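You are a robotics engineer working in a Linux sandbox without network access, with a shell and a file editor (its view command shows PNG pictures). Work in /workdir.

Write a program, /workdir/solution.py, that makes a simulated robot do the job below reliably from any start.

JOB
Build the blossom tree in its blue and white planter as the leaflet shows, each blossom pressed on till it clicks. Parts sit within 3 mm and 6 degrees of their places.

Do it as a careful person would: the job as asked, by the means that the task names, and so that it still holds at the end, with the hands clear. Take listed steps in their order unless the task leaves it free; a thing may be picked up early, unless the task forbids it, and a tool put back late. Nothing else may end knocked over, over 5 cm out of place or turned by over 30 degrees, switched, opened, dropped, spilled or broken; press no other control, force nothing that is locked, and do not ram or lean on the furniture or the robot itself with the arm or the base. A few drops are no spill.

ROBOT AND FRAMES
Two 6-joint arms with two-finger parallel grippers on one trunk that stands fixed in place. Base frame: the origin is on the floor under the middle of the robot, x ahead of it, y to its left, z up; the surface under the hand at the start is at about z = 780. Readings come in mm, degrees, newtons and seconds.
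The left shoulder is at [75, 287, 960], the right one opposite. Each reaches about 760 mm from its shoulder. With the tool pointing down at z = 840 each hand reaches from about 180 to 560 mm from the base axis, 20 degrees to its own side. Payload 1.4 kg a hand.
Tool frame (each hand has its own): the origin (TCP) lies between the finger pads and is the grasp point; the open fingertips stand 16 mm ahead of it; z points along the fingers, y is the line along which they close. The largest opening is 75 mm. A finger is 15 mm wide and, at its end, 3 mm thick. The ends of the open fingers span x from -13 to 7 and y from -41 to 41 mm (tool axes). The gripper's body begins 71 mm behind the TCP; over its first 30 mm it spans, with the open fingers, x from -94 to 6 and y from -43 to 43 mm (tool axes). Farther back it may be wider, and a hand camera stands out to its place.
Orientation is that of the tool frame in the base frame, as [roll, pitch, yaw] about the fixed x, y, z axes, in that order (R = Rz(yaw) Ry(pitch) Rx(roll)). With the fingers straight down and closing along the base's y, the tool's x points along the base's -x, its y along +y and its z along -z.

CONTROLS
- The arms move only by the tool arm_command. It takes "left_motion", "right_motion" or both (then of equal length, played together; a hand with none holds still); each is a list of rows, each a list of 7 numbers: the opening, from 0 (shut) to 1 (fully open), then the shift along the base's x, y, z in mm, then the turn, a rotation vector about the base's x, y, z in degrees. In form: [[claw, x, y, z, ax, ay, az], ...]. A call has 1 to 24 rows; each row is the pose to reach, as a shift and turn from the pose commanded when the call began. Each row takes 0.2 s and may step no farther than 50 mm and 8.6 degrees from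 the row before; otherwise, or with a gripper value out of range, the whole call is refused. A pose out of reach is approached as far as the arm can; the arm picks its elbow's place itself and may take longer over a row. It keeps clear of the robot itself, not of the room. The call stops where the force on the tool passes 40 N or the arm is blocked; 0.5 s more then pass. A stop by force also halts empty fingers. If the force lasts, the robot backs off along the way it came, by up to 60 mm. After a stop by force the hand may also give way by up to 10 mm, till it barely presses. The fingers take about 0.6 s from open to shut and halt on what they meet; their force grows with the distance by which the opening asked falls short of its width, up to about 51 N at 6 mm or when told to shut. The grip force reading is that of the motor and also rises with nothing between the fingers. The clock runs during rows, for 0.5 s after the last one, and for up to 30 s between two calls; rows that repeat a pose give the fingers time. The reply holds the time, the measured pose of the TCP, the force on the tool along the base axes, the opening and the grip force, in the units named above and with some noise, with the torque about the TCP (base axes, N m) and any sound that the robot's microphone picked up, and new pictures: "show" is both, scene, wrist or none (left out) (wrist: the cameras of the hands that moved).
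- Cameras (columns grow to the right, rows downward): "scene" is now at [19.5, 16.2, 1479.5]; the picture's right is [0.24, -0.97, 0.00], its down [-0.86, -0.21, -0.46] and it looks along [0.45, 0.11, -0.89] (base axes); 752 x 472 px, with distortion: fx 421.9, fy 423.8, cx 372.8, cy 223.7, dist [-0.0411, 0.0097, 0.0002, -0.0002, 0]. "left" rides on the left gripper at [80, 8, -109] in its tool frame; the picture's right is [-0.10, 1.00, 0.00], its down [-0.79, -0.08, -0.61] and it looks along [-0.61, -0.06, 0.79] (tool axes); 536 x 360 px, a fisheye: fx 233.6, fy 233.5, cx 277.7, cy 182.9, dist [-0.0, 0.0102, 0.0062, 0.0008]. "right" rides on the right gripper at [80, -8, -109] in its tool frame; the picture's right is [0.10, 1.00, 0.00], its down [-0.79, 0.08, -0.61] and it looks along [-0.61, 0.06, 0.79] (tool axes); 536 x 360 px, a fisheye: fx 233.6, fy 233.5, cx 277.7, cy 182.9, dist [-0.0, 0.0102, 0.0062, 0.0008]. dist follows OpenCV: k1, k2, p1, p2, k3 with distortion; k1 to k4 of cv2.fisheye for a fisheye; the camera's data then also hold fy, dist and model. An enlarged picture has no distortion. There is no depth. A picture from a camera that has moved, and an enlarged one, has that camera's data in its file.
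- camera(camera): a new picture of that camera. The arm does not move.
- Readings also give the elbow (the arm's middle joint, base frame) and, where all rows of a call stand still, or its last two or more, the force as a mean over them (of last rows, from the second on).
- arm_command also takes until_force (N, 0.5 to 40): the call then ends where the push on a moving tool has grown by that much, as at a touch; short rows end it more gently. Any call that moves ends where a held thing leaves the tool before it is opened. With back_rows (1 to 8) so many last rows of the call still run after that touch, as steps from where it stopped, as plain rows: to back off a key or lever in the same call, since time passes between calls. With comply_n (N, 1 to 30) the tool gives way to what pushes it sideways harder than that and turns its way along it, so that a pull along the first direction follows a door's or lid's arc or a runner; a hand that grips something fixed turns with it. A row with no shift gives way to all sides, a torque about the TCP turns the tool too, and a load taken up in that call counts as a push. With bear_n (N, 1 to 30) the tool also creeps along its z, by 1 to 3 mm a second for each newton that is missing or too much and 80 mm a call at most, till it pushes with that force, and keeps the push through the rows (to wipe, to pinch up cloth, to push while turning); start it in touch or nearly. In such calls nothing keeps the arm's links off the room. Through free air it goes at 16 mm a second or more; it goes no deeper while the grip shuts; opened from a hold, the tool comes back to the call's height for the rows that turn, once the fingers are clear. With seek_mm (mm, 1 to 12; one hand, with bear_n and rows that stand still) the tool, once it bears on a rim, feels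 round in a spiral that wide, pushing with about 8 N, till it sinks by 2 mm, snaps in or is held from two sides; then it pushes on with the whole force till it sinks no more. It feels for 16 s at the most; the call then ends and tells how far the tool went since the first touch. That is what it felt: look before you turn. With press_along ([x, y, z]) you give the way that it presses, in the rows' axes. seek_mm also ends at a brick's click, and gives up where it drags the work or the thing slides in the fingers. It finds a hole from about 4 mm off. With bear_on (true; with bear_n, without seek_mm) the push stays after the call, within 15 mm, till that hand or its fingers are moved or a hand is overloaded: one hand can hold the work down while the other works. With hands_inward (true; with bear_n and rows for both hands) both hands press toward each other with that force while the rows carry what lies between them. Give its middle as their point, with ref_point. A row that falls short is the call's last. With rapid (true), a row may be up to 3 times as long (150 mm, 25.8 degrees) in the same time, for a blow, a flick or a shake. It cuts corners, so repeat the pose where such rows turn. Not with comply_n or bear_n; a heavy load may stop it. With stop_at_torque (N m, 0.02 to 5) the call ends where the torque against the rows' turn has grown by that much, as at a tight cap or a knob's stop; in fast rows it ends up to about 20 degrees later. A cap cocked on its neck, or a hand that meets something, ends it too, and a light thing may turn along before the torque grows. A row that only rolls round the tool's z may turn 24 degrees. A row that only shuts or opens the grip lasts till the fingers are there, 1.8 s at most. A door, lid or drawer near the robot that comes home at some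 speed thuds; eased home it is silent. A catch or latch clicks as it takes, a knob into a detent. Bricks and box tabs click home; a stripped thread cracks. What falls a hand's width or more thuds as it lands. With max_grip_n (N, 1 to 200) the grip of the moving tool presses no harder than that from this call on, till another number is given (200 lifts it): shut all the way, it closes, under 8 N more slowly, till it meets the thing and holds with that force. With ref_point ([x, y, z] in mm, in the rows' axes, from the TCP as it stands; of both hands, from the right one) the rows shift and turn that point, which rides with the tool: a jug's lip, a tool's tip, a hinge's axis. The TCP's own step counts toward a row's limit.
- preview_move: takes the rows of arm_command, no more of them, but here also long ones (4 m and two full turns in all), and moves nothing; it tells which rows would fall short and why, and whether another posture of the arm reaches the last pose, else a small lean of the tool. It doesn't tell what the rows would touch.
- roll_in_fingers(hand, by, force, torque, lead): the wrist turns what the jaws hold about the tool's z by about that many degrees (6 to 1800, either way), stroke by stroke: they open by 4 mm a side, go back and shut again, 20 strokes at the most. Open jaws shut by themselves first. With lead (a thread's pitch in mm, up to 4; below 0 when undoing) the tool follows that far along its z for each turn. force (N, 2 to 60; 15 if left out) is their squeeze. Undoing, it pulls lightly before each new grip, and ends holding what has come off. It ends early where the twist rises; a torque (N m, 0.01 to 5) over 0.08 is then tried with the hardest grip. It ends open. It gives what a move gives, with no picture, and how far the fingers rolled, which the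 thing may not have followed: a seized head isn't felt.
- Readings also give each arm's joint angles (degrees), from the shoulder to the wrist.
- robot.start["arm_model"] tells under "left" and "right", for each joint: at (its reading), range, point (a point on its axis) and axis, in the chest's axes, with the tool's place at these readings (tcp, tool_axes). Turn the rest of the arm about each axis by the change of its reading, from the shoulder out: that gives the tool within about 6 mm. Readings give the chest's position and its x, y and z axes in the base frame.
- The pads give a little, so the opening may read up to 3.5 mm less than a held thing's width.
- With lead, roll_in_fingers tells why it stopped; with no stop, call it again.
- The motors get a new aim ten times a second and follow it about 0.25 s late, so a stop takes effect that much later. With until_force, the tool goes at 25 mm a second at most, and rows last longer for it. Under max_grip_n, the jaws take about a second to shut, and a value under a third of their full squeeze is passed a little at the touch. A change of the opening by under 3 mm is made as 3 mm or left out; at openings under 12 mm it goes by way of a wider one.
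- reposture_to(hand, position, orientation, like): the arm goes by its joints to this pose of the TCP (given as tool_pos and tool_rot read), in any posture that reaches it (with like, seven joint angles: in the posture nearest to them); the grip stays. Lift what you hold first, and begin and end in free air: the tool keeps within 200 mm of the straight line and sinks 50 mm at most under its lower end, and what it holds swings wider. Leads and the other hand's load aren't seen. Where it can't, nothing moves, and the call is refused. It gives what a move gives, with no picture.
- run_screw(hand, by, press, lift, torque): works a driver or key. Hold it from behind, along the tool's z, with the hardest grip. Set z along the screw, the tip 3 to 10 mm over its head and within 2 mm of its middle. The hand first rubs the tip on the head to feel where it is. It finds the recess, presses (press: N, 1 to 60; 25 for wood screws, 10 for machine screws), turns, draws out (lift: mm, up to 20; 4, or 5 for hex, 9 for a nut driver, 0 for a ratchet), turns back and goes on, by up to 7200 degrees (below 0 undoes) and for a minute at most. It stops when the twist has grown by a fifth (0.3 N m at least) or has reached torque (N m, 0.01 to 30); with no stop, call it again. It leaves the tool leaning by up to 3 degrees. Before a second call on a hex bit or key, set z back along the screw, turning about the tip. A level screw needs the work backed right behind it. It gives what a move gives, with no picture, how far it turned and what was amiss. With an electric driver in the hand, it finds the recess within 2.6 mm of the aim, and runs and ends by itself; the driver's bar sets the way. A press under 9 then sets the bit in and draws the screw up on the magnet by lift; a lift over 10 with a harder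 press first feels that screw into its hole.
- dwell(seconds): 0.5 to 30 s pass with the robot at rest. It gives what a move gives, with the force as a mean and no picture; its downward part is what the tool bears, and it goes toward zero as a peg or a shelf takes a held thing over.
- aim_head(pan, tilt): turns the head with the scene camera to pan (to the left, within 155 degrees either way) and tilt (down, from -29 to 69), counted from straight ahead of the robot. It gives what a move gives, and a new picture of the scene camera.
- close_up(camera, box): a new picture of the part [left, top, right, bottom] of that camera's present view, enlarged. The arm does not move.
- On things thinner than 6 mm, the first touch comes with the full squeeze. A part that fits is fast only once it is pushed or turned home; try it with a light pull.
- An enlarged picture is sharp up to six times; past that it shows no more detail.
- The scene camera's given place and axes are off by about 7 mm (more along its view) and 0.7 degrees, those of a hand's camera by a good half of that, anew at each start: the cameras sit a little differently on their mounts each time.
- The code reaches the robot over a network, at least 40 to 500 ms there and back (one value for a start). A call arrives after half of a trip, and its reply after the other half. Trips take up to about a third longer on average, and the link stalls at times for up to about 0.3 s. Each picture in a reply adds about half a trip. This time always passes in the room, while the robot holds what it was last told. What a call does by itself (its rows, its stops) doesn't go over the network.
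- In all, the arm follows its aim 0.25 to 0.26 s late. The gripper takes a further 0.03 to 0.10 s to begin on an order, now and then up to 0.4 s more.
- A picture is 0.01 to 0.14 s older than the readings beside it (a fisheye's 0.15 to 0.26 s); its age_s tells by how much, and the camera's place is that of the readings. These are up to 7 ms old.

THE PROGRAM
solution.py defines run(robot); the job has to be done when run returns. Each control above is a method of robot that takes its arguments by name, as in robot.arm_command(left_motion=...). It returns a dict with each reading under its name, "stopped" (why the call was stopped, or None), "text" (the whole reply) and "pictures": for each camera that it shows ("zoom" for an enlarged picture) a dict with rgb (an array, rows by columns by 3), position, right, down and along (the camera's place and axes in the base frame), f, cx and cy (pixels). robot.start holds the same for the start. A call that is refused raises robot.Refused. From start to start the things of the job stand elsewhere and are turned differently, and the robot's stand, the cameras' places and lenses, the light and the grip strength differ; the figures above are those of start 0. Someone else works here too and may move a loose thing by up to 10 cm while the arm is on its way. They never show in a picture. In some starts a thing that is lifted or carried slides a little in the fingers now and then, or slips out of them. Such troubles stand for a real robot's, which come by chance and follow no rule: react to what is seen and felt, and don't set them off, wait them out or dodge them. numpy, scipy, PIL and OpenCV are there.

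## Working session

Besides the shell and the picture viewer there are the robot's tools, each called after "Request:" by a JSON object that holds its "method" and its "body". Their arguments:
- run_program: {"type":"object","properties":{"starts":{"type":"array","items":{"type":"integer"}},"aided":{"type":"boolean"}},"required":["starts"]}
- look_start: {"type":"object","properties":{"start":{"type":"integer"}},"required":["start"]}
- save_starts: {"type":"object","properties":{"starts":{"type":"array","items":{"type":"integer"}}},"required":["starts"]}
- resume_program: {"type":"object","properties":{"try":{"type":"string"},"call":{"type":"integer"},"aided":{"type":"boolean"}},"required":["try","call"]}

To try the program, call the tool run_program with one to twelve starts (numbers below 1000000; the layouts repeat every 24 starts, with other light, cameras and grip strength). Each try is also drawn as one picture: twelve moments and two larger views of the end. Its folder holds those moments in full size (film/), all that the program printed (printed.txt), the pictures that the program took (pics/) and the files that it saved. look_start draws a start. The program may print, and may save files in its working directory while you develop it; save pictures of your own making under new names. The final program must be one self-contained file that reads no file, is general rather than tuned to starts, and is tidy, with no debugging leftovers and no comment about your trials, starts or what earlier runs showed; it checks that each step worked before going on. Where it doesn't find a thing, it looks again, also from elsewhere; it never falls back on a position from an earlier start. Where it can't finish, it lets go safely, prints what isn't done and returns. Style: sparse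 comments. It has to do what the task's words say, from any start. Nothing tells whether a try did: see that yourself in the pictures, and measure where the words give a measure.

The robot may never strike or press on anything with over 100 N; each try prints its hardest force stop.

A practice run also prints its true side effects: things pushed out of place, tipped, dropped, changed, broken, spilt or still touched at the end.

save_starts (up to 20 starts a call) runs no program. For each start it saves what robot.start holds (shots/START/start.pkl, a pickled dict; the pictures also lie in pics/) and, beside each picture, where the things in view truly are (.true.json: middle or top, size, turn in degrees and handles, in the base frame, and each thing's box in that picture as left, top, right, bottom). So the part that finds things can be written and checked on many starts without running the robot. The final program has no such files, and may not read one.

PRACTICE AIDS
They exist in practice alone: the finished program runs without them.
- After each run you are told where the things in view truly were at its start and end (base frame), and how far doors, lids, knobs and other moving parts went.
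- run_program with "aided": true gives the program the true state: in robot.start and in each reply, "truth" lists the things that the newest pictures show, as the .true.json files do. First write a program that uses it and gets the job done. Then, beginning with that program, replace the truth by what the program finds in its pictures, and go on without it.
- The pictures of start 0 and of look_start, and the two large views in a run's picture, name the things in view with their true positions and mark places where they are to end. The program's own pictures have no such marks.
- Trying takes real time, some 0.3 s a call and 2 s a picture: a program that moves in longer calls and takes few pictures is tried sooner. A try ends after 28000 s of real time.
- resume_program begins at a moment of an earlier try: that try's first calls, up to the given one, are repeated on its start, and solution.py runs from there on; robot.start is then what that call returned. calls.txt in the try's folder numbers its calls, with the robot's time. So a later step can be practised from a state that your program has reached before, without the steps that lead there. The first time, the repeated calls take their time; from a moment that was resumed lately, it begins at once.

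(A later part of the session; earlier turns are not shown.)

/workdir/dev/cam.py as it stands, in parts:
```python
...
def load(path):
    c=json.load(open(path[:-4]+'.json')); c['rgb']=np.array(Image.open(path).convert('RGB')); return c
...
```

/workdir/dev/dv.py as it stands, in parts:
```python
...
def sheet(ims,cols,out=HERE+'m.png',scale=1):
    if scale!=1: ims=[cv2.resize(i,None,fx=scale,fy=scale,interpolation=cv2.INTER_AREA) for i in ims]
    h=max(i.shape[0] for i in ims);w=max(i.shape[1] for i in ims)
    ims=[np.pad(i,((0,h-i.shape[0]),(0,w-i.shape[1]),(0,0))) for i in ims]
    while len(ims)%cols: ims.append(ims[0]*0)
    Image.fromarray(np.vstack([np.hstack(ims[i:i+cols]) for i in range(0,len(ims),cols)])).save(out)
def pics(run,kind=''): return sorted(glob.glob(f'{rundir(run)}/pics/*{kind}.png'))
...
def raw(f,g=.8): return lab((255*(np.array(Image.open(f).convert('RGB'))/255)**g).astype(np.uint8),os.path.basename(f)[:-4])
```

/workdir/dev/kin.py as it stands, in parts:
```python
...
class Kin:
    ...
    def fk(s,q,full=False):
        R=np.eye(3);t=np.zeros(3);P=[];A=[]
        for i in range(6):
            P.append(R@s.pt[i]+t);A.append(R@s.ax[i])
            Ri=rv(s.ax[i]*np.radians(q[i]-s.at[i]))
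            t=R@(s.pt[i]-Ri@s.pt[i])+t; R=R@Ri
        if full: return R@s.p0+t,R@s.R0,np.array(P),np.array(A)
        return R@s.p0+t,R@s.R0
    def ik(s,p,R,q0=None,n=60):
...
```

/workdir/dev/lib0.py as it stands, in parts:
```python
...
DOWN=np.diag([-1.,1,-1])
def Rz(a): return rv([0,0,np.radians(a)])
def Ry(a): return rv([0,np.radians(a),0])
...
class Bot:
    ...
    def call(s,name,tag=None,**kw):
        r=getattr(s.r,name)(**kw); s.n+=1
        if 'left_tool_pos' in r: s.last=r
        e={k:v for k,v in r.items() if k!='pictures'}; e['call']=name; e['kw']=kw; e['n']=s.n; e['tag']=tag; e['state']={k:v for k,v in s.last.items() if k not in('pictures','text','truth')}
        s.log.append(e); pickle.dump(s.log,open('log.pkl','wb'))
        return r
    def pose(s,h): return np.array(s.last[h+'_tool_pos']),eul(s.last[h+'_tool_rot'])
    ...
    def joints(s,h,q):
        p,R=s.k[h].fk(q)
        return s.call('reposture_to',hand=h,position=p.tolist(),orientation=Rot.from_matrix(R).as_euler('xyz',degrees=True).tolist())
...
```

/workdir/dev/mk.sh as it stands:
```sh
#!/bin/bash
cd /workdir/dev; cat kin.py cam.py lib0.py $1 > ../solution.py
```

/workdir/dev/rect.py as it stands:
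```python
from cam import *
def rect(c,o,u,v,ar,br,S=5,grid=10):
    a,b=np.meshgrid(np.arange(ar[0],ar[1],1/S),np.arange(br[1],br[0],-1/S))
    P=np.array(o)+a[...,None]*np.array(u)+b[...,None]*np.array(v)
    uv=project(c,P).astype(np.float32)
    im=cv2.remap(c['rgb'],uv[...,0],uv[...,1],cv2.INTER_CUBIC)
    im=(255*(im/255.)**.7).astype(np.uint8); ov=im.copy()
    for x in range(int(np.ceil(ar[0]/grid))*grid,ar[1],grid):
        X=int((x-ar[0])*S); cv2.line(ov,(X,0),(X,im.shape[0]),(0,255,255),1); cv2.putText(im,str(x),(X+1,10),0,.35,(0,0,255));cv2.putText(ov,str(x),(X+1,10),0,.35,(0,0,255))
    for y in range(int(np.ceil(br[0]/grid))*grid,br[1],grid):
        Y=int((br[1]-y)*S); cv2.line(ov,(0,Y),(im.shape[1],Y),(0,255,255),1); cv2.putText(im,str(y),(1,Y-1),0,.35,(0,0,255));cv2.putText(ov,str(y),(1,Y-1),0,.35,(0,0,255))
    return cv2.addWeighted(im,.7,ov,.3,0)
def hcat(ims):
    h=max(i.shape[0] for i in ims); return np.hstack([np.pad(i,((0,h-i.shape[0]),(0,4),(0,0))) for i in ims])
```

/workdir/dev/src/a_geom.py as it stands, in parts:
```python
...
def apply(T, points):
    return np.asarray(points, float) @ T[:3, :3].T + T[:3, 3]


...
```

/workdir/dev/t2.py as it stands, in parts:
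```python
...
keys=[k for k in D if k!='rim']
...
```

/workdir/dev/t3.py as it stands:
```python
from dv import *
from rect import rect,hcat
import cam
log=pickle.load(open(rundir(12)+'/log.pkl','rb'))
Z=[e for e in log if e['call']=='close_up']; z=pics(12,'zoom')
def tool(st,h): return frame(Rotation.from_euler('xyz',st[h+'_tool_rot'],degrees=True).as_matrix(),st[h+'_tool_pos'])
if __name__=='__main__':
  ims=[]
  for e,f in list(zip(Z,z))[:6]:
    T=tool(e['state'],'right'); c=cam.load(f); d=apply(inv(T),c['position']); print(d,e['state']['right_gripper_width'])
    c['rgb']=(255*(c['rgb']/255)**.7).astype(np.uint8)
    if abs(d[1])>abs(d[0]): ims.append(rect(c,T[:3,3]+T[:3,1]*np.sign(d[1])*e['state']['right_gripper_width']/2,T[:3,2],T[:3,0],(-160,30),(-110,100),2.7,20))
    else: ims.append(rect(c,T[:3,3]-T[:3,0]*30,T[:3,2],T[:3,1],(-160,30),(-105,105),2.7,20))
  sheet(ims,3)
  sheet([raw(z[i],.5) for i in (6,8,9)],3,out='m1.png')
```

```bash
cd /workdir/dev; cat shapes0.py; sed -n 1,40p t4.py; cat e6.py; cat ../summ2.py
```

```text
from dv import *
def tip(x,y,z,P):
    return [(lathe(x,y,[(z-P[2],P[1]),(z-P[3],P[0]),(z,P[0])]),'brown'),(lathe(x,y,[(z,P[4]),(z+P[5]-2.5,P[4]),(z+P[5]-1,P[4]*.78),(z+P[5],P[4]*.35)]),'gold')]
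def socket(x,z,S):
    w,h,w2,h2=S
    return [(np.vstack([box((x-w,-w,z-h),(x+w,w,z)),box((x-w2,-w2,z-h-h2),(x+w2,w2,z-h))]),'brown')]
def planar(n): return [(a,0,b,r) for a,b,r in n]
def trunk(D):
    p=[(lathe(0,0,[(0,D['foot'][0]),(D['foot'][2],D['foot'][1])]),'brown')]
    for k in('main','twig','armL','armR'): p+=[(x,'brown') for x in limb(D[k])]
    for x,z in D['sock']: p+=socket(x,z,D['sockS'])
    for x,y,z in D['tpins']: p+=tip(x,y,z,D['tip'])
    return p
def branch(D,n):
    p=[(lathe(0,0,[(0,D['stub'][0]),(D['stub'][2],D['stub'][1])]),'brown')]
    p+=[(x,'brown') for x in limb(D[n+'main'])+limb(D[n+'twig'])]
    for x,y,z in D[n+'pins']: p+=tip(x,y,z,D['tip'])
    return p
def planter(D):
    w,d,t,wi,di,soil=D['rim']
    z=52-t
    p=[(box((-w,-d,z),(w,-di,52)),'blue'),(box((-w,di,z),(w,d,52)),'blue'),(box((-w,-d,z),(-wi,d,52)),'blue'),(box((wi,-d,z),(w,d,52)),'blue')]
    return p+[(box((-75,-50,0),(75,50,soil)),None)]
from ba import *
from t3 import tool
def finger(D,s):
    secs=[np.array([[x0,y0,z],[x1,y0,z],[x0+c0,y1,z],[x1-c1,y1,z],[x0,y0+e0,z],[x1,y0+e1,z]]) for z,(x0,x1,y0,y1,c0,c1,e0,e1) in zip((16,13,0,-18,-40,-62),D['sec'])]
    return [(np.vstack(p)*[1,s,1],'black') for p in zip(secs,secs[1:])]
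D=dict(sec=[[-2,4,0,2,.5,.5,1,1],[-6,6,0,3.5,1,1,2,2],[-19,6,.8,6.5,3,2,3,5],[-38,6,1.8,13,5,2,4,11],[-61,6,3,23,5,2,8,20],[-61,6,4,28,5,2,20,26]])
B={'p':lambda D:finger(D,1),'m':lambda D:finger(D,-1)}
body=Thing('b',Shape([(box((-94,-48,-88),(8,48,-60)),None),(lathe(-44,0,[(-200,29),(-88,29)]),None)]),np.eye(4))
foot=Shape([(box((-95,-14,-70),(-58,14,-36)),None)])
th=[];st=[];sig=[]
def add(v,T,w):
    v.pose=inv(T)@v.pose; f=[Thing('p',Shape(B['p'](D)),shift(0,w/2,0)),Thing('m',Shape(B['m'](D)),shift(0,-w/2,0))]
    v.only=f; v.occl=[body,Thing('f',foot,shift(0,w/2+18,0)),Thing('f',foot,shift(0,-w/2-18,0))]; th.extend(f); return v
for run,rng in((12,slice(0,None)),(11,slice(-6,None))):
    log=pickle.load(open(rundir(run)+'/log.pkl','rb')); Z=[e for e in log if e['call']=='close_up']; g={}
    for e,f in list(zip(Z,pics(run,'zoom')))[rng]:
        c=e['kw']['camera']; h='right' if c=='scene' else c
        v=add(lv(f),tool(e['state'],h),e['state'][h+'_gripper_width'])
        if c=='scene': coarse([v],v.only,v.only+v.occl,2); st.append([v]); sig.append((20,4))
        else: g.setdefault(c,[]).append(v)
    for c in g:
        M=g[c][0].pose[:3,3]; st.append(g[c]); sig.append((3,.3))
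n0=len(st)
for s in range(24):
    S=pickle.load(open(f'../shots/{s}/start.pkl','rb'))
    for h in('left','right'):
        st.append([add(View(S['pictures'][h]),tool(S,h),S[h+'_gripper_width'])]); sig.append((2.5,.3))
C0=[s[0].pose.copy() for s in st]
def extra(D):
    s=np.array(D['sec']); return [s[1,2]*30,(s[0,2])*10]
D=bundle(st,th,B,D,['sec'],[(20,8,0),(14,5,1),(10,3,1),(8,2,1),(6,1.5,1),(6,1.5,1)],sig,[[.01]*6]*len(th),extra=extra,shape_sig=1.)
print(np.round(D['sec'],1))
G=np.array([gap(s[0].pose,c) for s,c in zip(st,C0)]); print(G[:n0]); print(G[n0::2].mean(0),G[n0+1::2].mean(0),G[n0:].std(0))
pickle.dump(D,open('fitf.pkl','wb'))
vs=[st[2][0],st[1][0],st[6][0],st[6][2],st[-1][0],st[3][0]]
sheet([draw(v,v.only,v.only+v.occl,gamma=.6)[:472,-644:][:,:536] for v in vs],3,scale=.9)
def run(robot):
    b=Bot(robot)
    b.joints('left',[-20,-20,100,50,90,0])
    h='right';k=b.k[h]
    q=b.q(h).copy(); out=[]
    def qq():
        p,R=b.pose(h); q0=b.q(h); pp,RR,P,A=k.fk(q0,True)
        J=np.radians(np.cross(A,pp-P).T); return q0+np.linalg.solve(J.T@J/.05**2+np.eye(6)/.04**2,J.T@(p-pp)/.05**2)
    def play(qs,tag):
        nonlocal q
        p0,R0=k.fk(q); rows=[]
        for q1 in qs:
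            p,R=k.fk(q1); rows.append([1,*(p-p0),*Rot.from_matrix(R@R0.T).as_rotvec(degrees=True)])
        r=b.call('arm_command',right_motion=np.array(rows).tolist(),rapid=tag>=2); q=np.array(qs[-1]).copy()
        out.append(np.r_[q,qq(),b.last['right_wrist_force'],b.last['right_torque'],b.last['t'],tag])
    q0,e=k.ik(np.array([430,10,950.]),Rz(35)@Ry(-25)@DOWN); print(q0,e)
    play([q+(q0-q)*i/14 for i in range(1,15)]+[q0],0)
    W=np.array([.45,1,1.2,1.4,.75,.7])
    for i in range(30): play([q+W*.15],1)
    for i in range(30): play([q-W*.15],1)
    for a in (1.25,1.5,1.75,2,2.5):
        for s in (1,1,1,-1,-1,-1,1,-1):
            c=qq(); play([c+s*a*W,c],2+a/10*s)
    rng=np.random.default_rng(0)
    for am in ([3,-2.6,2.2,-1.9,1.6,-1.4,1.2,-1,.8,-.6,.4,0],[2,-2,1.8,-1.8,1.6,-1.6,1.5,-1.5,1.4,-1.4,1.3,-1.3,1.2,-1.2,1.1,-1.1,1,-1,.8,-.8,0],[1.5,-1.5]*6+[0],[1.2,-1.2]*6+[0]):
        for i in range(8):
            c=q0+rng.uniform(-.6,.6,6); play([c+a*W for a in am],4+len(am)/100)
    for i in range(12):
        c=q0+rng.uniform(-.6,.6,6); play([c-4*W,c-4*W,c-3*W,c-2*W,c-W,c,c+W],5)
    np.save('out.npy',np.array(out))
import json,glob,sys
for s in range(24):
    th={}
    for c in ['scene','left','right']:
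        try: d=json.load(open(f'shots/{s}/pics/000_{c}.true.json'))
        except: continue
        for t in d['things']:
            th[(t['name'],tuple(t['centre']))]=t
    o=[]
    for k in sorted(th):
        t=th[k]
        n=t['name']
        if n in('planter','moss plate','tree trunk','blossom tree leaflet'):
            o.append(f"{n.split()[-1][:5]}({t['centre'][0]:.0f},{t['centre'][1]:.0f},{t['yaw']:.0f})")
    b=[f"({t['centre'][0]:.0f},{t['centre'][1]:.0f}{'*' if t['centre'][2]>795 else ''}{' T%d'%t['tilt'] if t['tilt'] else ''})" for t in th.values() if t['name']=='blossom']
    print(s,' '.join(o),' '.join(b))
```

View /workdir/dev/leaf.png

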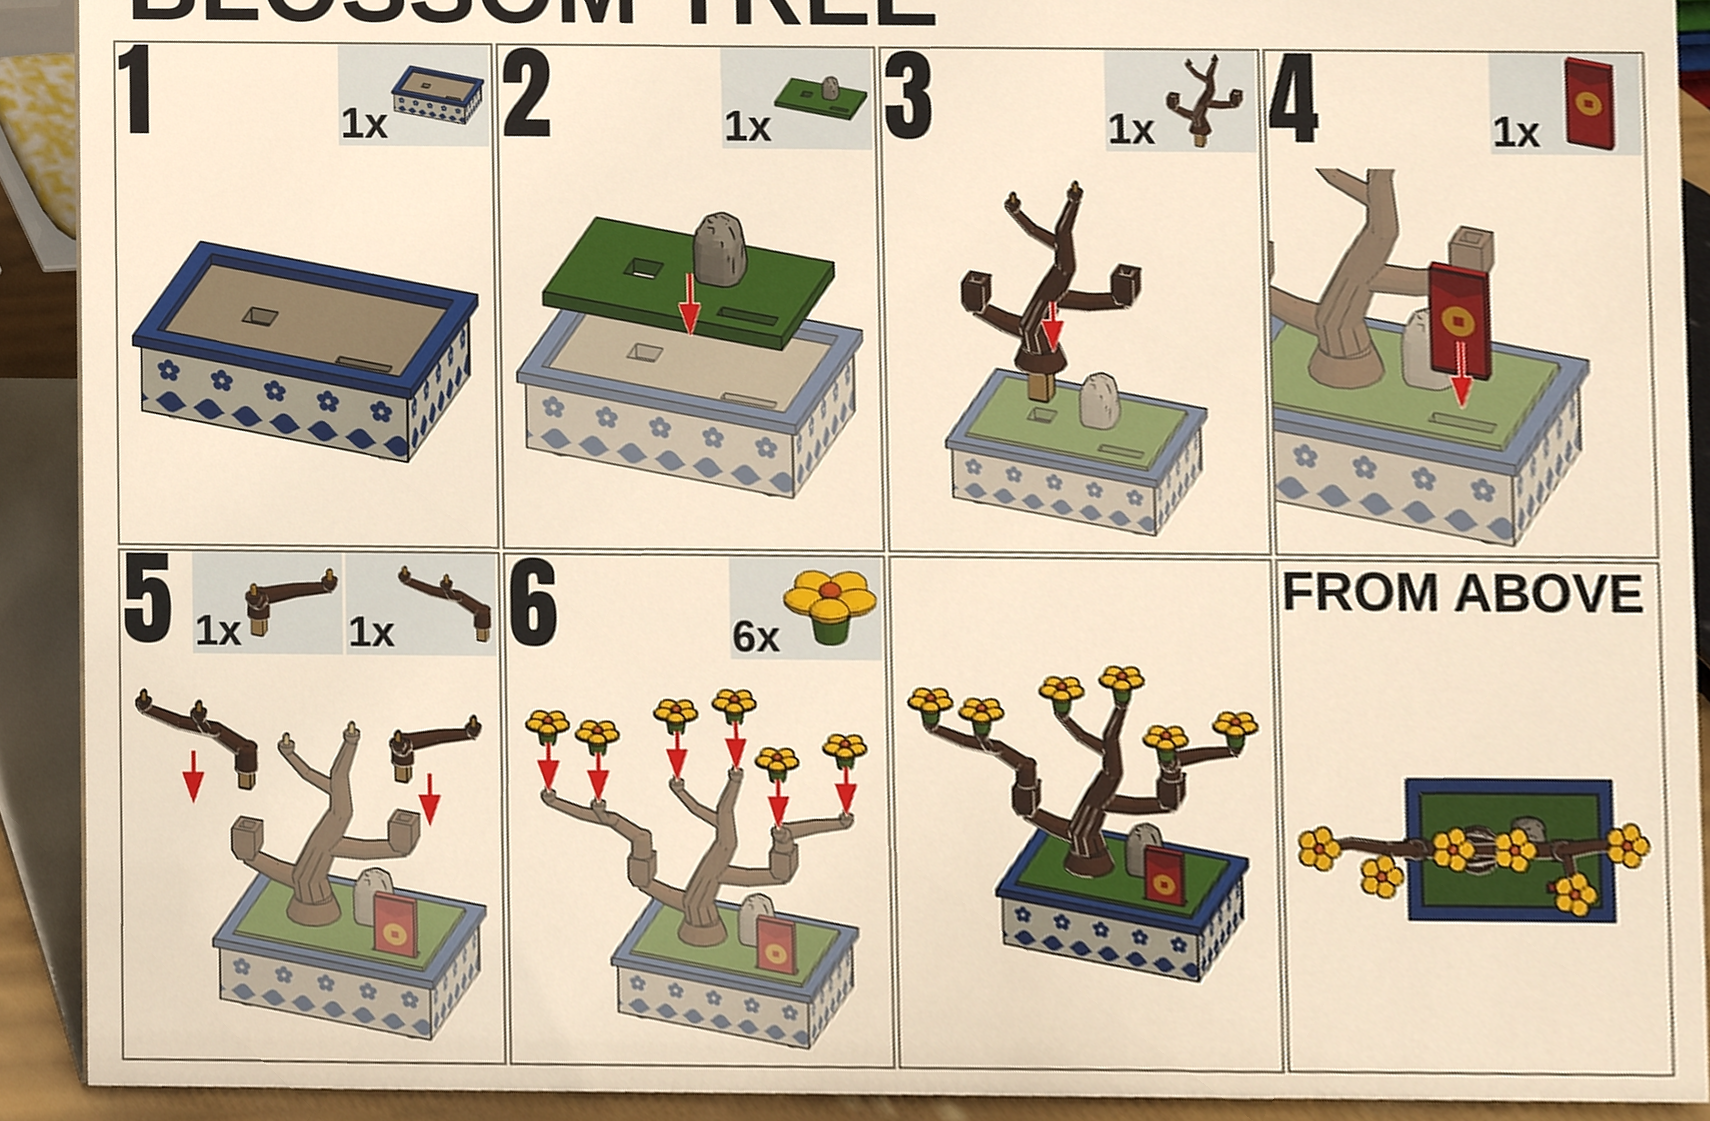

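View /workdir/start0/pics/000_scene.png

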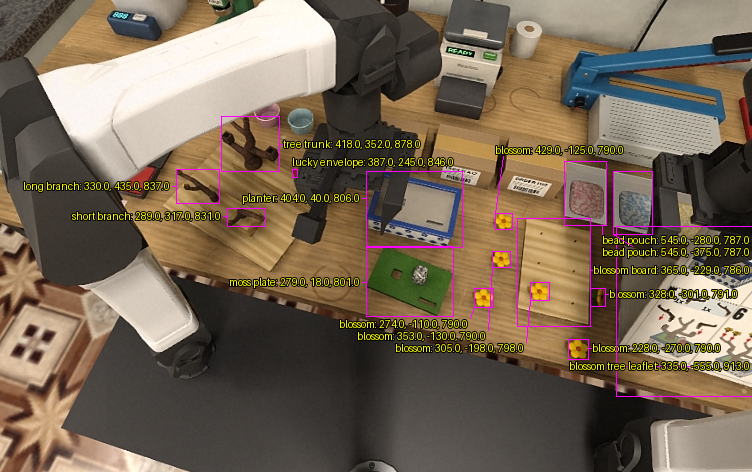

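```bash
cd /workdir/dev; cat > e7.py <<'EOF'
def run(robot):
    b=Bot(robot)
    b.joints('left',[-20,-20,100,50,90,0])
    h='right';k=b.k[h]
    q=b.q(h).copy(); out=[]
    def qq():
        p,R=b.pose(h); q0=b.q(h); pp,RR,P,A=k.fk(q0,True)
        J=np.radians(np.cross(A,pp-P).T); return q0+np.linalg.solve(J.T@J/.05**2+np.eye(6)/.04**2,J.T@(p-pp)/.05**2)
    def play(qs,tag):
        nonlocal q
        p0,R0=k.fk(q); rows=[]
        for q1 in qs:
            p,R=k.fk(q1); rows.append([1,*(p-p0),*Rot.from_matrix(R@R0.T).as_rotvec(degrees=True)])
        r=b.call('arm_command',right_motion=np.array(rows).tolist(),rapid=True); q=np.array(qs[-1]).copy()
        if r['stopped']: print(r['stopped'])
        out.append(np.r_[q,qq(),b.last['right_wrist_force'],b.last['right_torque'],b.last['t'],tag]); np.save('out.npy',np.array(out))
    q0,e=k.ik(np.array([430,10,980.]),Rz(35)@Ry(-20)@DOWN); print(q0,e)
    play([q+(q0-q)*i/14 for i in range(1,15)]+[q0],0)
    W=np.array([.45,1,1.2,1.4,.75,.7])
    rng=np.random.default_rng(0)
    for j,am in enumerate(([3,-2.6,2.2,-1.9,1.6,-1.4,1.2,-1,.8,-.6,.4,0],[2,-2,1.8,-1.8,1.6,-1.6,1.5,-1.5,1.4,-1.4,1.3,-1.3,1.2,-1.2,1.1,-1.1,1,-1,.8,-.8,0],[2,-2]*6+[0],[2,2,-1.8,-1.8,1.6,1.6,-1.5,-1.5,1.4,1.4,-1.3,-1.3,1.2,1.2,-1.1,-1.1,1,1,0])):
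        for i in range(10):
            c=q0+rng.uniform(-.6,.6,6); play([c+a*W for a in am],4+j/10)
    for j,am in enumerate(([-4,-4,-3,-2,-1,0,1,1],[-3,-3,-3,1,1],[-3,-3,-2.5,-2,-1.5,-1,-.5,0,.3,.6,.8,.9,1,1],[3,3,3,-1,-1])):
      for i in range(12):
        c=q0+rng.uniform(-.6,.6,6); play([c+a*W for a in am],5+j/10)
EOF
./mk.sh e7.py
```

```text
(no output)
```

Request:
{"method": "run_program", "body": {"starts": [1]}}

```text
start 1: the program ran to its end; ended at 294 s after 90 calls; force stops 0; side effects: none; picture: runs/015_start1/film.png
truly, at the start (base frame, mm): planter middle [525.0, 1.0, 806.0], turned -96.0 degrees; moss plate middle [379.0, 59.0, 801.0], turned -73.0 degrees; tree trunk middle [499.0, 330.0, 878.0], turned -102.0 degrees; lucky envelope middle [477.0, 221.0, 846.0], turned -102.0 degrees; long branch middle [404.0, 406.0, 837.0], turned -102.0 degrees; short branch middle [373.0, 284.0, 831.0], turned -102.0 degrees; blossom middle [386.0, -87.0, 790.0], turned 91.0 degrees; blossom middle [406.0, -296.0, 798.0], turned 59.0 degrees; blossom middle [332.0, -315.0, 790.0], turned -179.0 degrees; blossom middle [495.0, -147.0, 790.0], turned 35.0 degrees; blossom middle [361.0, -141.0, 790.0], turned 99.0 degrees; blossom middle [513.0, -257.0, 798.0], turned 177.0 degrees; branch rack middle [443.0, 330.0, 804.0], turned -102.0 degrees; blossom board middle [461.0, -251.0, 786.0], turned -90.0 degrees; parcel middle [645.0, 60.0, 805.0], turned -90.0 degrees; parcel middle [645.0, -80.0, 810.0], turned -90.0 degrees
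truly, at the end (base frame, mm): planter middle [525.0, 1.0, 806.0], turned -96.0 degrees; moss plate middle [379.0, 59.0, 801.0], turned -73.0 degrees; tree trunk middle [499.0, 330.0, 878.0], turned -102.0 degrees; lucky envelope middle [477.0, 221.0, 846.0], turned -102.0 degrees; long branch middle [404.0, 406.0, 837.0], turned -102.0 degrees; short branch middle [373.0, 284.0, 831.0], turned -102.0 degrees; blossom middle [386.0, -87.0, 790.0], turned 91.0 degrees; blossom middle [406.0, -296.0, 798.0], turned 59.0 degrees; blossom middle [332.0, -315.0, 790.0], turned -179.0 degrees; blossom middle [495.0, -147.0, 790.0], turned 35.0 degrees; blossom middle [361.0, -141.0, 790.0], turned 99.0 degrees; blossom middle [513.0, -257.0, 798.0], turned 177.0 degrees; parcel middle [645.0, 60.0, 805.0], turned -90.0 degrees; parcel middle [645.0, -80.0, 810.0], turned -90.0 degrees; blossom board middle [461.0, -251.0, 786.0], turned -90.0 degrees; parcel middle [645.0, -210.0, 815.0], turned -90.0 degrees
[40.08933132 42.58517739 45.87700862 71.6102985  91.74225563  4.81210152] 0.04753395149653811
```

```bash
cd /workdir/dev; cat > t8.py <<'EOF'
import numpy as np,pickle
from kin import *
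np.set_printoptions(precision=2,suppress=True,linewidth=170)
o=np.load('/workdir/runs/015_start1/out.npy'); k=Kin(pickle.load(open('../shots/1/start.pkl','rb')),'right')
d=o[:,6:12]-o[:,:6]
for t in np.unique(o[:,-1]):
    m=o[:,-1]==t; P=np.array([k.fk(a[6:12])[0]-k.fk(a[:6])[0] for a in o[m]])
    print(t,'mean',d[m].mean(0),'std',d[m].std(0),'pos std',P.std(0))
T=[]
for a in o:
    p,R,P,A=k.fk(a[6:12],True); J=np.r_[np.cross(A,p-P).T/1000,A.T]; T.append(J.T@a[12:18])
T=np.array(T)
for j in range(6):
    c=np.polyfit(np.radians(d[:,j]),T[:,j],1); print(j,c,np.std(T[:,j]-np.polyval(c,np.radians(d[:,j]))))
m=o[:,-1]==5.2
for j in (1,2,3):
    i=np.argsort(o[m,j]); print(j,o[m,j][i],'\n ',o[m,6+j][i])
EOF
python3 t8.py
```

```text
0.0 mean [ 0.3  -1.48  1.59  0.35 -0.64  0.69] std [0. 0. 0. 0. 0. 0.] pos std [0. 0. 0.]
4.0 mean [ 0.03  0.34 -0.29  0.36  0.23  0.07] std [0.14 0.25 0.84 0.44 0.1  0.14] pos std [1.72 1.04 3.76]
4.1 mean [-0.06  0.06  0.07  0.09  0.1   0.02] std [0.12 0.25 0.55 0.35 0.12 0.08] pos std [1.   1.01 2.78]
4.2 mean [-0.01  0.04 -0.36 -0.11 -0.02 -0.02] std [0.13 0.48 1.37 0.59 0.07 0.12] pos std [2.05 1.41 5.4 ]
4.3 mean [-0.04  0.4  -0.29  0.79  0.1   0.08] std [0.1  0.43 0.6  0.38 0.08 0.15] pos std [0.92 0.96 2.95]
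5.0 mean [-0.43 -1.2  -0.47 -0.76 -0.64 -0.59] std [0.06 0.28 0.63 0.32 0.12 0.13] pos std [0.64 1.05 1.34]
5.1 mean [-0.41 -0.92 -1.22 -0.43 -0.72 -0.65] std [0.18 0.58 1.06 0.59 0.12 0.16] pos std [1.47 1.06 1.38]
5.2 mean [-0.5  -1.31 -0.32 -0.79 -0.65 -0.57] std [0.06 0.22 0.29 0.24 0.11 0.05] pos std [0.42 0.59 0.91]
5.3 mean [0.28 1.39 0.47 1.1  0.75 0.59] std [0.15 0.69 1.09 0.44 0.11 0.18] pos std [1.76 1.62 1.47]
0 [10.49  0.  ] 0.22026424359077765
1 [12.72 -0.07] 0.4856995017639773
2 [ 7.38 -0.04] 0.6340027876309999
3 [-1.37 -0.02] 0.5307680956397263
4 [-0.15  0.01] 0.07792889950789375
5 [ 3.44 -0.01] 0.032153102944392525
1 [42.99 43.09 43.26 43.69 43.69 43.82 43.89 43.9  43.97 43.99 43.99 44.  ] 
  [41.65 41.87 41.99 41.97 42.75 42.51 42.18 42.74 42.56 42.7  42.91 42.73]
2 [46.61 46.86 46.95 46.99 47.06 47.29 47.31 47.31 47.36 47.41 47.41 47.63] 
  [46.3  46.85 46.88 46.36 46.53 46.76 47.5  46.86 47.46 46.98 46.97 46.9 ]
3 [72.61 72.64 72.85 72.89 72.97 72.98 73.03 73.16 73.27 73.48 73.51 73.6 ] 
  [71.88 71.74 72.19 72.17 71.99 72.32 71.97 72.45 72.96 72.77 72.21 72.87]
```

```bash
cd /workdir/dev; cat >> t8.py <<'EOF'
print()
for t in (5.2,5.0,4.1):
  for a in o[o[:,-1]==t]:
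    p,R=k.fk(a[6:12]); p0,R0=k.fk(a[:6])
    print(t,(a[6:12]-a[:6]),Rot.from_euler('z',-40,degrees=True).apply(p-p0),a[12:15],a[15:18])
EOF
python3 t8.py | tail -35; python3 -c "
import pickle;L=pickle.load(open('/workdir/runs/015_start1/log.pkl','rb'));print(L[70]['text'])"
```

```text
5.2 [-0.45 -1.41 -0.07 -0.98 -0.59 -0.63] [ 4.1  -2.45 12.02] [-0.3  0.2  0.6] [ 0.03 -0.01  0.04]
5.2 [-0.53 -1.71  0.19 -1.3  -0.55 -0.63] [ 4.6  -3.17 13.2 ] [0.6 0.1 1.5] [0.08 0.   0.01]
5.2 [-0.45 -1.22 -0.62 -0.71 -0.73 -0.54] [ 4.58 -1.99 13.12] [-1.2 -1.5 -0.5] [ 0.05 -0.02  0.04]
5.2 [-0.57 -1.34 -0.02 -0.73 -0.8  -0.61] [ 2.69 -2.89 11.09] [-1.6 -0.9 -0.1] [ 0.01 -0.05  0.01]
5.2 [-0.58 -0.94 -0.73 -0.31 -0.76 -0.5 ] [ 3.46 -2.94 11.  ] [-1.8 -2.4 -0.1] [ 0.05 -0.01  0.05]
5.2 [-0.52 -1.29 -0.44 -0.71 -0.45 -0.54] [ 4.26 -3.3  12.55] [-0.2 -0.9  0.5] [0.03 0.01 0.06]
5.2 [-0.42 -1.27 -0.43 -0.73 -0.57 -0.66] [ 4.14 -2.3  12.61] [0.6 0.1 1.4] [0.02 0.   0.05]
5.2 [-0.5  -1.16 -0.31 -0.71 -0.67 -0.55] [ 3.74 -2.6  11.04] [-1.3 -1.8 -0.1] [0.05 0.   0.08]
5.2 [-0.56 -1.72  0.11 -1.06 -0.62 -0.56] [ 3.82 -3.26 13.65] [-0.4 -1.2  1.6] [ 0.05 -0.06  0.04]
5.2 [-0.41 -1.31 -0.45 -0.91 -0.56 -0.52] [ 5.02 -2.18 13.09] [ 0.  -0.2  1.3] [ 0.05 -0.07 -0.02]
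5.2 [-0.55 -1.08 -0.54 -0.66 -0.78 -0.61] [ 4.31 -2.75 11.48] [-0.1  0.5  1.2] [0.03 0.   0.05]
5.2 [-0.49 -1.26 -0.53 -0.66 -0.78 -0.49] [ 4.33 -2.12 12.91] [0.3 0.1 1.5] [0.05 0.02 0.02]
5.0 [-0.4  -1.02 -0.83 -0.73 -0.65 -0.64] [ 5.63 -1.88 12.36] [1.1 0.3 1.9] [ 0.06 -0.02  0.02]
5.0 [-0.4  -0.95 -1.39 -0.28 -0.76 -0.7 ] [ 5.33 -1.58 14.36] [-0.7 -0.2  1.5] [ 0.08 -0.05  0.03]
5.0 [-0.34 -1.26 -0.39 -0.54 -0.44 -0.42] [ 3.33 -1.79 12.12] [-1.9 -2.2 -1.2] [ 0.03 -0.07  0.05]
5.0 [-0.42 -1.17 -0.78 -0.53 -0.84 -0.48] [ 4.55 -1.36 13.23] [ 0.3 -0.7  0.5] [ 0.04 -0.02  0.02]
5.0 [-0.49 -1.44 -0.32 -0.76 -0.47 -0.51] [ 3.86 -3.1  13.46] [-0.1 -0.7  0.4] [0.04 0.02 0.08]
5.0 [-0.38 -1.05 -0.76 -0.85 -0.66 -0.5 ] [ 5.77 -1.6  12.4 ] [0.9 0.9 0.6] [ 0.04 -0.04  0.05]
5.0 [-0.37 -1.11 -1.03 -0.44 -0.59 -0.32] [ 4.96 -1.48 13.84] [-0.2 -0.2  2.4] [ 0.04 -0.01  0.07]
5.0 [-0.42 -0.8  -0.74 -0.56 -0.72 -0.64] [ 4.58 -1.81 10.06] [0.3 0.1 0.3] [0.05 0.02 0.03]
5.0 [-0.48 -1.63  0.72 -1.32 -0.64 -0.63] [ 2.8  -2.59 10.27] [-1.6 -1.6  0.4] [ 0.06 -0.01  0.07]
5.0 [-0.45 -1.09 -0.65 -0.77 -0.48 -0.71] [ 4.99 -2.87 12.12] [-0.2 -0.1  1. ] [ 0.03 -0.01  0.05]
5.0 [-0.58 -1.81  0.86 -1.36 -0.65 -0.71] [ 2.62 -3.39 11.  ] [-2.3 -1.9 -0.8] [ 0.05 -0.01  0.06]
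5.0 [-0.44 -1.09 -0.37 -1.01 -0.78 -0.79] [ 5.35 -1.94 10.93] [0.3 0.2 0.9] [0.04 0.   0.04]
4.1 [ 0.01  0.57 -0.78  0.91  0.1   0.08] [-1.23 -0.13 -1.37] [1.7 1.1 0.8] [-0.01  0.04  0.  ]
4.1 [ 0.09 -0.15  0.97 -0.23 -0.07 -0.03] [-2.09  0.97 -3.43] [2.4 2.1 0.6] [-0.04  0.03  0.01]
4.1 [-0.11 -0.13 -0.56  0.5   0.01 -0.01] [-0.41 -0.98  3.46] [1.5 2.6 1.3] [-0.04  0.05  0.03]
4.1 [-0.15  0.41 -0.07  0.05  0.13  0.14] [ 0.16 -1.49 -2.95] [-0.3 -1.8 -1.5] [ 0.01 -0.03 -0.02]
4.1 [ 0.05  0.02  0.46 -0.33  0.24  0.11] [-0.06 -0.15 -2.22] [-2.5 -2.  -2.4] [-0.02 -0.02  0.01]
4.1 [-0.2  -0.17 -0.01  0.15 -0.02 -0.06] [-0.66 -1.69  1.36] [1.4 0.4 0.1] [-0.02  0.03  0.01]
4.1 [ 0.08 -0.22 -0.53  0.1   0.3   0.1 ] [ 1.19 -0.13  4.35] [0.7 1.2 1. ] [ 0.02 -0.02 -0.02]
4.1 [-0.27  0.01  0.79 -0.17  0.23 -0.13] [-1.72 -3.02 -3.83] [2.8 2.3 1.8] [-0.06  0.03  0.02]
4.1 [ 0.01  0.02  0.25  0.02  0.01 -0.04] [-0.87  0.01 -1.46] [1.3 1.3 1.2] [-0.03  0.    0.01]
4.1 [-0.15  0.25  0.21 -0.13  0.07  0.  ] [-0.03 -1.46 -2.98] [0.7 0.5 0.9] [ 0.01 -0.03  0.03]
t: 244.7
left_tool_pos: [355.7, 407.8, 1120.3]
left_tool_rot: [-179.9, 49.6, -159.7]
left_wrist_force: [-0.9, 0.0, 0.0]
left_torque: [-0.02, 0.04, 0.02]
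left_gripper_width: 75.0
left_grasp_force: 0.1
left_joint angles: [-20.0, -20.1, 0.0, 100.1, 50.4, 90.2, 0.2]
left_elbow: [-6.1, 276.0, 1208.0]
right_tool_pos: [426.9, -0.1, 972.9]
right_tool_rot: [-179.3, 17.5, -145.7]
right_wrist_force: [-1.8, -2.4, -0.1]
right_torque: [0.05, -0.01, 0.05]
right_gripper_width: 75.0
right_grasp_force: 0.1
right_joint angles: [39.6, 42.7, 0.0, 46.9, 73.0, 92.3, 5.1]
right_elbow: [212.9, -173.1, 1154.1]
right joints allow a turn about the tool's z of: [110.0, -120.0]
chest position: [-0.1, -0.0, 959.9]
chest axes: [[1.0, 0.0, 0.0], [0.0, 1.0, 0.0], [0.0, 0.0, 1.0]]
head pan, tilt: [7.0, 57.6]
```

```bash
cd /workdir; cat > summ3.py <<'EOF'
import json,numpy as np
for s in range(24):
    th={}
    for c in ['scene','left','right']:
        d=json.load(open(f'shots/{s}/pics/000_{c}.true.json'))
        for t in d['things']: th[t['name']]=t
    o=''
    if 'branch rack' in th:
        r=th['branch rack']; a=np.radians(r['yaw']); R=np.array([[np.cos(a),np.sin(a)],[-np.sin(a),np.cos(a)]])
        for n in('tree trunk','lucky envelope','long branch','short branch'):
            if n in th: o+=' %s(%.0f,%.0f,%.0f)'%(n[:5],*(R@(np.array(th[n]['centre'][:2])-r['centre'][:2])),th[n]['yaw']-r['yaw'])
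    l=th.get('blossom tree leaflet')
    print(s,o,l and (l['centre'],l['yaw']))
print(th.keys()); print(th['branch rack'])
EOF
python3 summ3.py; ls runs; ls runs/010_start1/pics | head -50 | tr '\n' ' '
```

```text
0  ([335.0, -555.0, 913.0], -94.0)
1  tree (-12,55,0) lucky(100,56,0) long (-66,-54,0) short(60,-59,0) None
2  tree (-10,55,0) lucky(101,54,0) long (-66,-53,0) short(58,-60,0) ([331.0, -527.0, 913.0], -90.0)
3  ([499.0, -591.0, 913.0], -94.0)
4  tree (-10,55,0) lucky(100,54,0) long (-66,-53,0) short(59,-59,0) None
5  tree (-12,55,0) lucky(99,55,0) long (-67,-54,0) short(58,-59,0) None
6  tree (-11,55,0) lucky(101,55,0) long (-66,-52,0) short(59,-59,0) ([334.0, -547.0, 913.0], -89.0)
7  tree (-10,55,0) lucky(101,55,0) long (-66,-53,0) short(58,-60,0) None
8  tree (-11,55,0) lucky(101,55,0) long (-66,-53,0) short(59,-59,0) None
9  tree (-12,55,0) lucky(99,55,0) long (-66,-55,0) short(58,-59,0) None
10  tree (-11,55,0) lucky(100,55,0) long (-66,-54,0) short(59,-59,0) ([399.0, -515.0, 913.0], -86.0)
11  tree (-12,55,0) lucky(99,55,0) long (-66,-54,0) short(58,-59,0) ([442.0, -461.0, 913.0], -83.0)
12  tree (-10,55,0) lucky(101,55,0) long (-66,-53,0) short(59,-59,0) None
13  tree (-11,55,0) lucky(100,55,0) long (-66,-54,0) short(59,-59,0) None
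14  None
15  tree (-10,55,0) lucky(100,54,0) long (-67,-53,0) short(58,-60,0) None
16  tree (-10,55,0) lucky(100,55,0) long (-66,-52,0) short(58,-59,0) None
17  tree (-10,54,0) lucky(100,55,0) long (-66,-53,0) short(58,-59,0) None
18  tree (-11,55,0) lucky(100,55,0) long (-67,-53,0) short(58,-60,0) None
19  ([324.0, -586.0, 913.0], -87.0)
20  None
21  tree (-12,55,0) lucky(100,56,0) long (-67,-53,0) short(59,-59,0) ([420.0, -566.0, 913.0], -92.0)
22  tree (-11,55,0) lucky(100,54,0) long (-66,-53,0) short(58,-59,0) None
23  tree (-11,55,0) lucky(100,56,0) long (-66,-53,0) short(59,-58,0) None
dict_keys(['planter', 'moss plate', 'tree trunk', 'lucky envelope', 'long branch', 'short branch', 'blossom', 'blossom board', 'branch rack', 'parcel'])
{'name': 'branch rack', 'centre': [444.0, 369.0, 804.0], 'size': [260.0, 200.0, 48.0], 'yaw': -96.0, 'tilt': 0, 'foot_top_z': [780.0, 828.0], 'box': [404, 172, 512, 261]}
002_start1
004_start1
005_start0
006_start0
007_start0
008_start0
009_start0
010_start1
011_start2
012_start3
013_start1
014_start1
015_start1
000_left.json 000_left.png 000_right.json 000_right.png 000_scene.json 000_scene.png 003_scene.json 003_scene.png 004_scene.json 004_scene.png 005_zoom.json 005_zoom.png 006_zoom.json 006_zoom.png 007_zoom.json 007_zoom.png 008_zoom.json 008_zoom.png 009_zoom.json 009_zoom.png 010_zoom.json 010_zoom.png 016_left.json 016_left.png 018_zoom.json 018_zoom.png 019_zoom.json 019_zoom.png 020_zoom.json 020_zoom.png 025_left.json 025_left.png 026_zoom.json 026_zoom.png 027_zoom.json 027_zoom.png 028_zoom.json 028_zoom.png 033_left.json 033_left.png 034_zoom.json 034_zoom.png 035_zoom.json 035_zoom.png 036_zoom.json 036_zoom.png 041_left.json 041_left.png 042_zoom.json 042_zoom.png 
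```

```bash
cd /workdir/dev; cat > t9.py <<'EOF'
from dv import *
f=pics(10)
print([os.path.basename(x) for x in f[3:12]])
sheet([raw(f[i]) for i in (4,5,6,7)],2,scale=.9)
EOF
python3 t9.py
```

```text
['003_scene.png', '004_scene.png', '005_zoom.png', '006_zoom.png', '007_zoom.png', '008_zoom.png', '009_zoom.png', '010_zoom.png', '016_left.png']
```

View /workdir/dev/m.png

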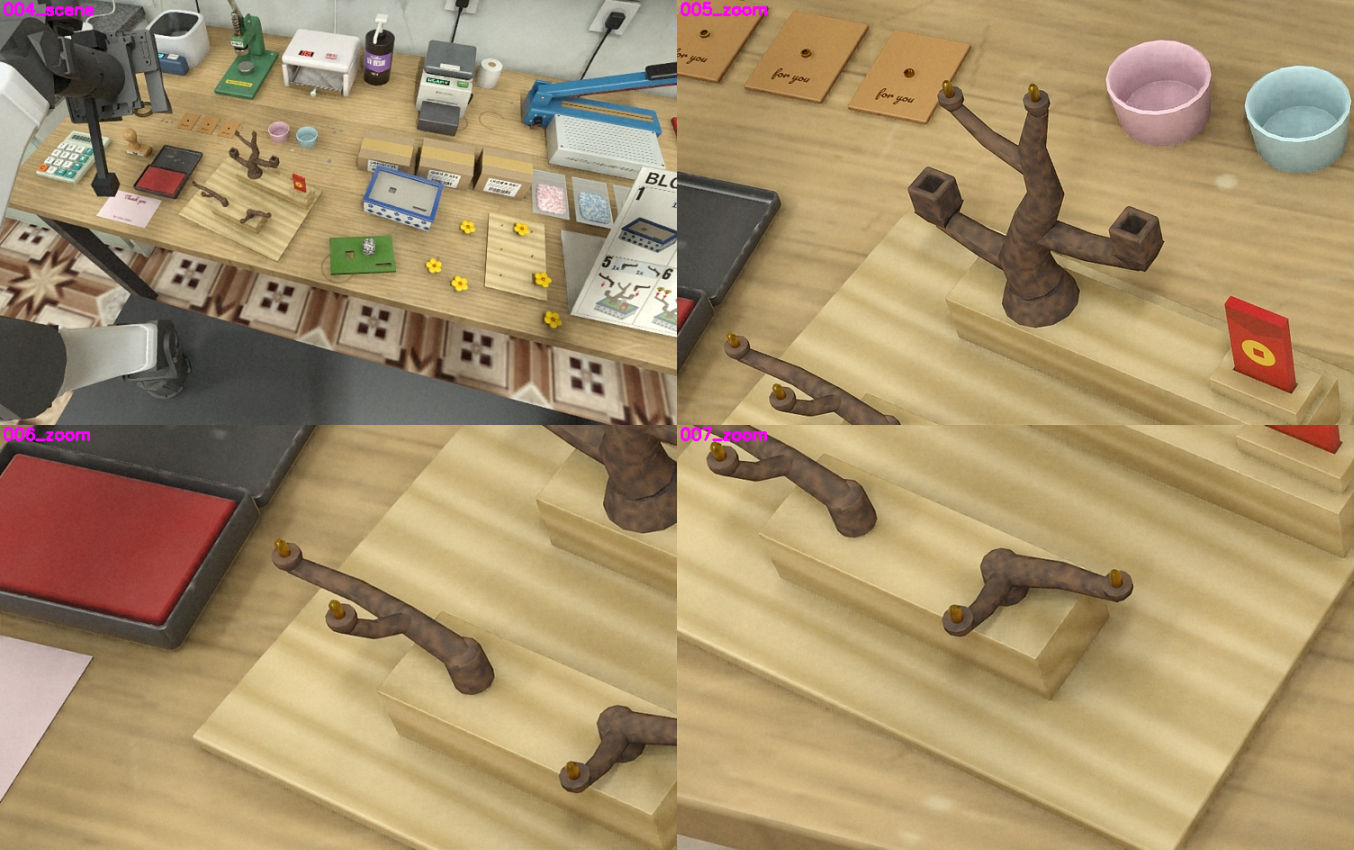

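```bash
cd /workdir/dev; grep -n -A8 "^def blossom\|^def plate\|^def envelope" t5.py t6.py t2.py t3.py | cut -c1-260 | head -60; python3 -c "
import pickle,numpy as np
np.set_printoptions(precision=2,suppress=True)
S=pickle.load(open('../shots/1/start.pkl','rb')); print(S.keys()); print(S['arm_model']['left']); p=S['pictures']['left']; print({k:v for k,v in p.items() if k!='rgb'})
import json;print(json.load(open('../shots/0/pics/000_scene.true.json'))['things'][-8:])"
```

```text
t5.py:3:def blossom(D):
t5.py-4-    r,z,a,b,c,t=D['petal']; pet=egg((0,0,0),(a,b,c))@rot_y(-t).T+[r,0,z]
t5.py-5-    h,r0,r1=D['cup']; e=D['eye']
t5.py-6-    return [(pet@rot_z(72*i).T,'yellow') for i in range(5)]+[(egg((0,0,e[0]),(e[1],e[1],e[2])),'orange'),(lathe(0,0,[(0,r0),(h,r1)]),'green')]
t5.py:7:def plate(D):
t5.py-8-    w,d,t=D['plate']; hx,hy,hw=D['hole']; sx,sy,sw,sd=D['slot']; x,y=D['stone'][:2]; s=D['stone'][2:]
t5.py-9-    R=[((-w,-d),(hx-hw,d)),((hx+hw,sy+sd),(w,d)),((-w,hy+hw),(w,d)),((-w,-d),(sx-sw,hy-hw)),((-w,-d),(w,sy-sd)),((sx+sw,-d),(w,d)),((-w,sy+sd),(w,hy-hw))]
t5.py-10-    st=np.vstack([lathe(0,0,[(z,k)])*[s[0],s[1],1] for z,k in((t,s[2]),(20,1),(32,s[3]),(38,s[4]),(41,.25))])+[x,y,0]
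t5.py-11-    return [(box((*a,0),(*b,t)),'green') for a,b in R]+[(st,'black')]
t5.py-12-D=dict(petal=[9.5,16,7,6.5,3,0],cup=[14,6,7],eye=[17.5,4,2.5],plate=[66,41,7],hole=[-22,2,8],slot=[43,-28,17,4.5],stone=[15,12,13,11,.95,.85,.6],rim=[77,52,5,67,42,44])
t5.py-13-B=dict(B=blossom,M=plate,P=planter)
t5.py-14-if __name__=='__main__':
t5.py-15-  th=[Thing('P',0,frame(rot_z(-92),(406,18,780))),Thing('M',0,frame(rot_z(-111),(267,43,780)))]+[Thing('B',0,frame(rot_z(a),vec(x,y,780)-rot_z(a)@[1.5,0,0])) for x,y,a in((301,-72,12),(245,-128,177),(234,-73,76),(393,-116,146))]
--
t6.py:4:def plate2(D):
t6.py-5-    x,y=D['stone'][:2]; s=D['stone'][2:]
t6.py-6-    st=np.vstack([lathe(0,0,[(z,k)])*[s[0],s[1],1] for z,k in((8,s[2]),(20,1),(31,s[3]),(37,s[4]),(s[6],s[5]))])+[x,y,0]
t6.py-7-    return plate(D)[:-1]+[(st,'grey')]
t6.py-8-D['stone']=[14,12,14,12,.95,.9,.7,.3,41]; B['M']=plate2
t6.py-9-th=[Thing(n,0,p) for n,p in zip('PMBBBB',TP)]
t6.py-10-for t in th: t.shape=Shape(B[t.name](D))
t6.py-11-G=((6,7),(11,13,14,15),(19,21,22),(27,28,29),(33,34,35),(41,42,43),(48,49,50),(58,))
t6.py-12-st=[]
dict_keys(['stopped', 'text', 't', 'left_tool_pos', 'left_tool_rot', 'left_wrist_force', 'left_torque', 'left_gripper_width', 'left_grasp_force', 'left_joint angles', 'left_elbow', 'right_tool_pos', 'right_tool_rot', 'right_wrist_force', 'right_torque', 'right_gripper_width', 'right_grasp_force', 'right_joint angles', 'right_elbow', 'chest position', 'chest axes', 'head pan, tilt', 'pictures', 'arm_model'])
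{'at': [27.28, 9.22, 0.0, 86.42, 83.97, 89.46, 26.68], 'range': [[-148.0, 173.0], [-88.0, 118.0], [0.0, 0.0], [2.0, 175.0], [-88.0, 88.0], [2.0, 178.0], [-118.0, 118.0]], 'point': [[60.0, 300.0, -40.9], [77.8, 290.8, 0.0], [77.8, 290.8, 0.0], [115.4, 271.4, 260.6], [337.3, 157.0, 296.2], [372.9, 138.7, 222.5], [337.8, 156.4, 186.9]], 'axis': [[0.0, 0.0, -1.0], [0.4583, 0.8888, 0.0], [0.0, 0.0, 0.0], [0.4583, 0.8888, 0.0], [0.4583, 0.8888, 0.0], [0.8888, -0.4583, 0.0068], [-0.0017, 0.0115, 0.9999]], 'slides': [False, False, False, False, False, False, False], 'tcp': [294.1, 155.3, 55.9], 'tool_axes': [[-0.9999, 0.0104, -0.0018], [0.0104, 0.9999, -0.0115], [0.0017, -0.0115, -0.9999]]}
{'position': array([ 214.4,  165.1, 1125.2]), 'right': array([ 0.11,  0.99, -0.01]), 'down': array([ 0.78, -0.08,  0.62]), 'along': array([ 0.61, -0.08, -0.79]), 'f': 233.6, 'cx': 277.7, 'cy': 182.9, 'fy': 233.5, 'dist': array([-0.  ,  0.01,  0.01,  0.  ]), 'model': 'fisheye', 'age_s': 0.231}
[{'name': 'blossom', 'centre': [328.0, -301.0, 791.0], 'size': [32.0, 30.0, 20.0], 'yaw': 144.0, 'tilt': 55, 'foot_top_z': [767.0, 815.0], 'box': [590, 288, 605, 306]}, {'name': 'blossom', 'centre': [228.0, -270.0, 790.0], 'size': [32.0, 30.0, 20.0], 'yaw': 151.0, 'tilt': 0, 'foot_top_z': [780.0, 800.0], 'box': [568, 339, 588, 359]}, {'name': 'blossom', 'centre': [353.0, -130.0, 790.0], 'size': [32.0, 30.0, 20.0], 'yaw': -105.0, 'tilt': 0, 'foot_top_z': [780.0, 800.0], 'box': [492, 251, 510, 267]}, {'name': 'blossom', 'centre': [305.0, -198.0, 798.0], 'size': [32.0, 30.0, 20.0], 'yaw': 153.0, 'tilt': 0, 'foot_top_z': [788.0, 808.0], 'box': [530, 282, 549, 300]}, {'name': 'blossom board', 'centre': [365.0, -229.0, 786.0], 'size': [120.0, 180.0, 13.0], 'yaw': -90.0, 'tilt': 0, 'foot_top_z': [780.0, 793.0],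 'box': [517, 218, 590, 326]}, {'name': 'blossom tree leaflet', 'centre': [335.0, -555.0, 913.0], 'size': [420.0, 193.0, 265.0], 'yaw': -94.0, 'tilt': 0, 'foot_top_z': [780.0, 1045.0], 'box': [616, 226, 772, 396]}, {'name': 'bead pouch', 'centre': [545.0, -280.0, 787.0], 'size': [80.0, 130.0, 14.0], 'yaw': -90.0, 'tilt': 0, 'foot_top_z': [780.0, 794.0], 'box': [564, 161, 606, 225]}, {'name': 'bead pouch', 'centre': [545.0, -375.0, 787.0], 'size': [80.0, 130.0, 14.0], 'yaw': -90.0, 'tilt': 0, 'foot_top_z': [780.0, 794.0], 'box': [613, 171, 652, 234]}]
```

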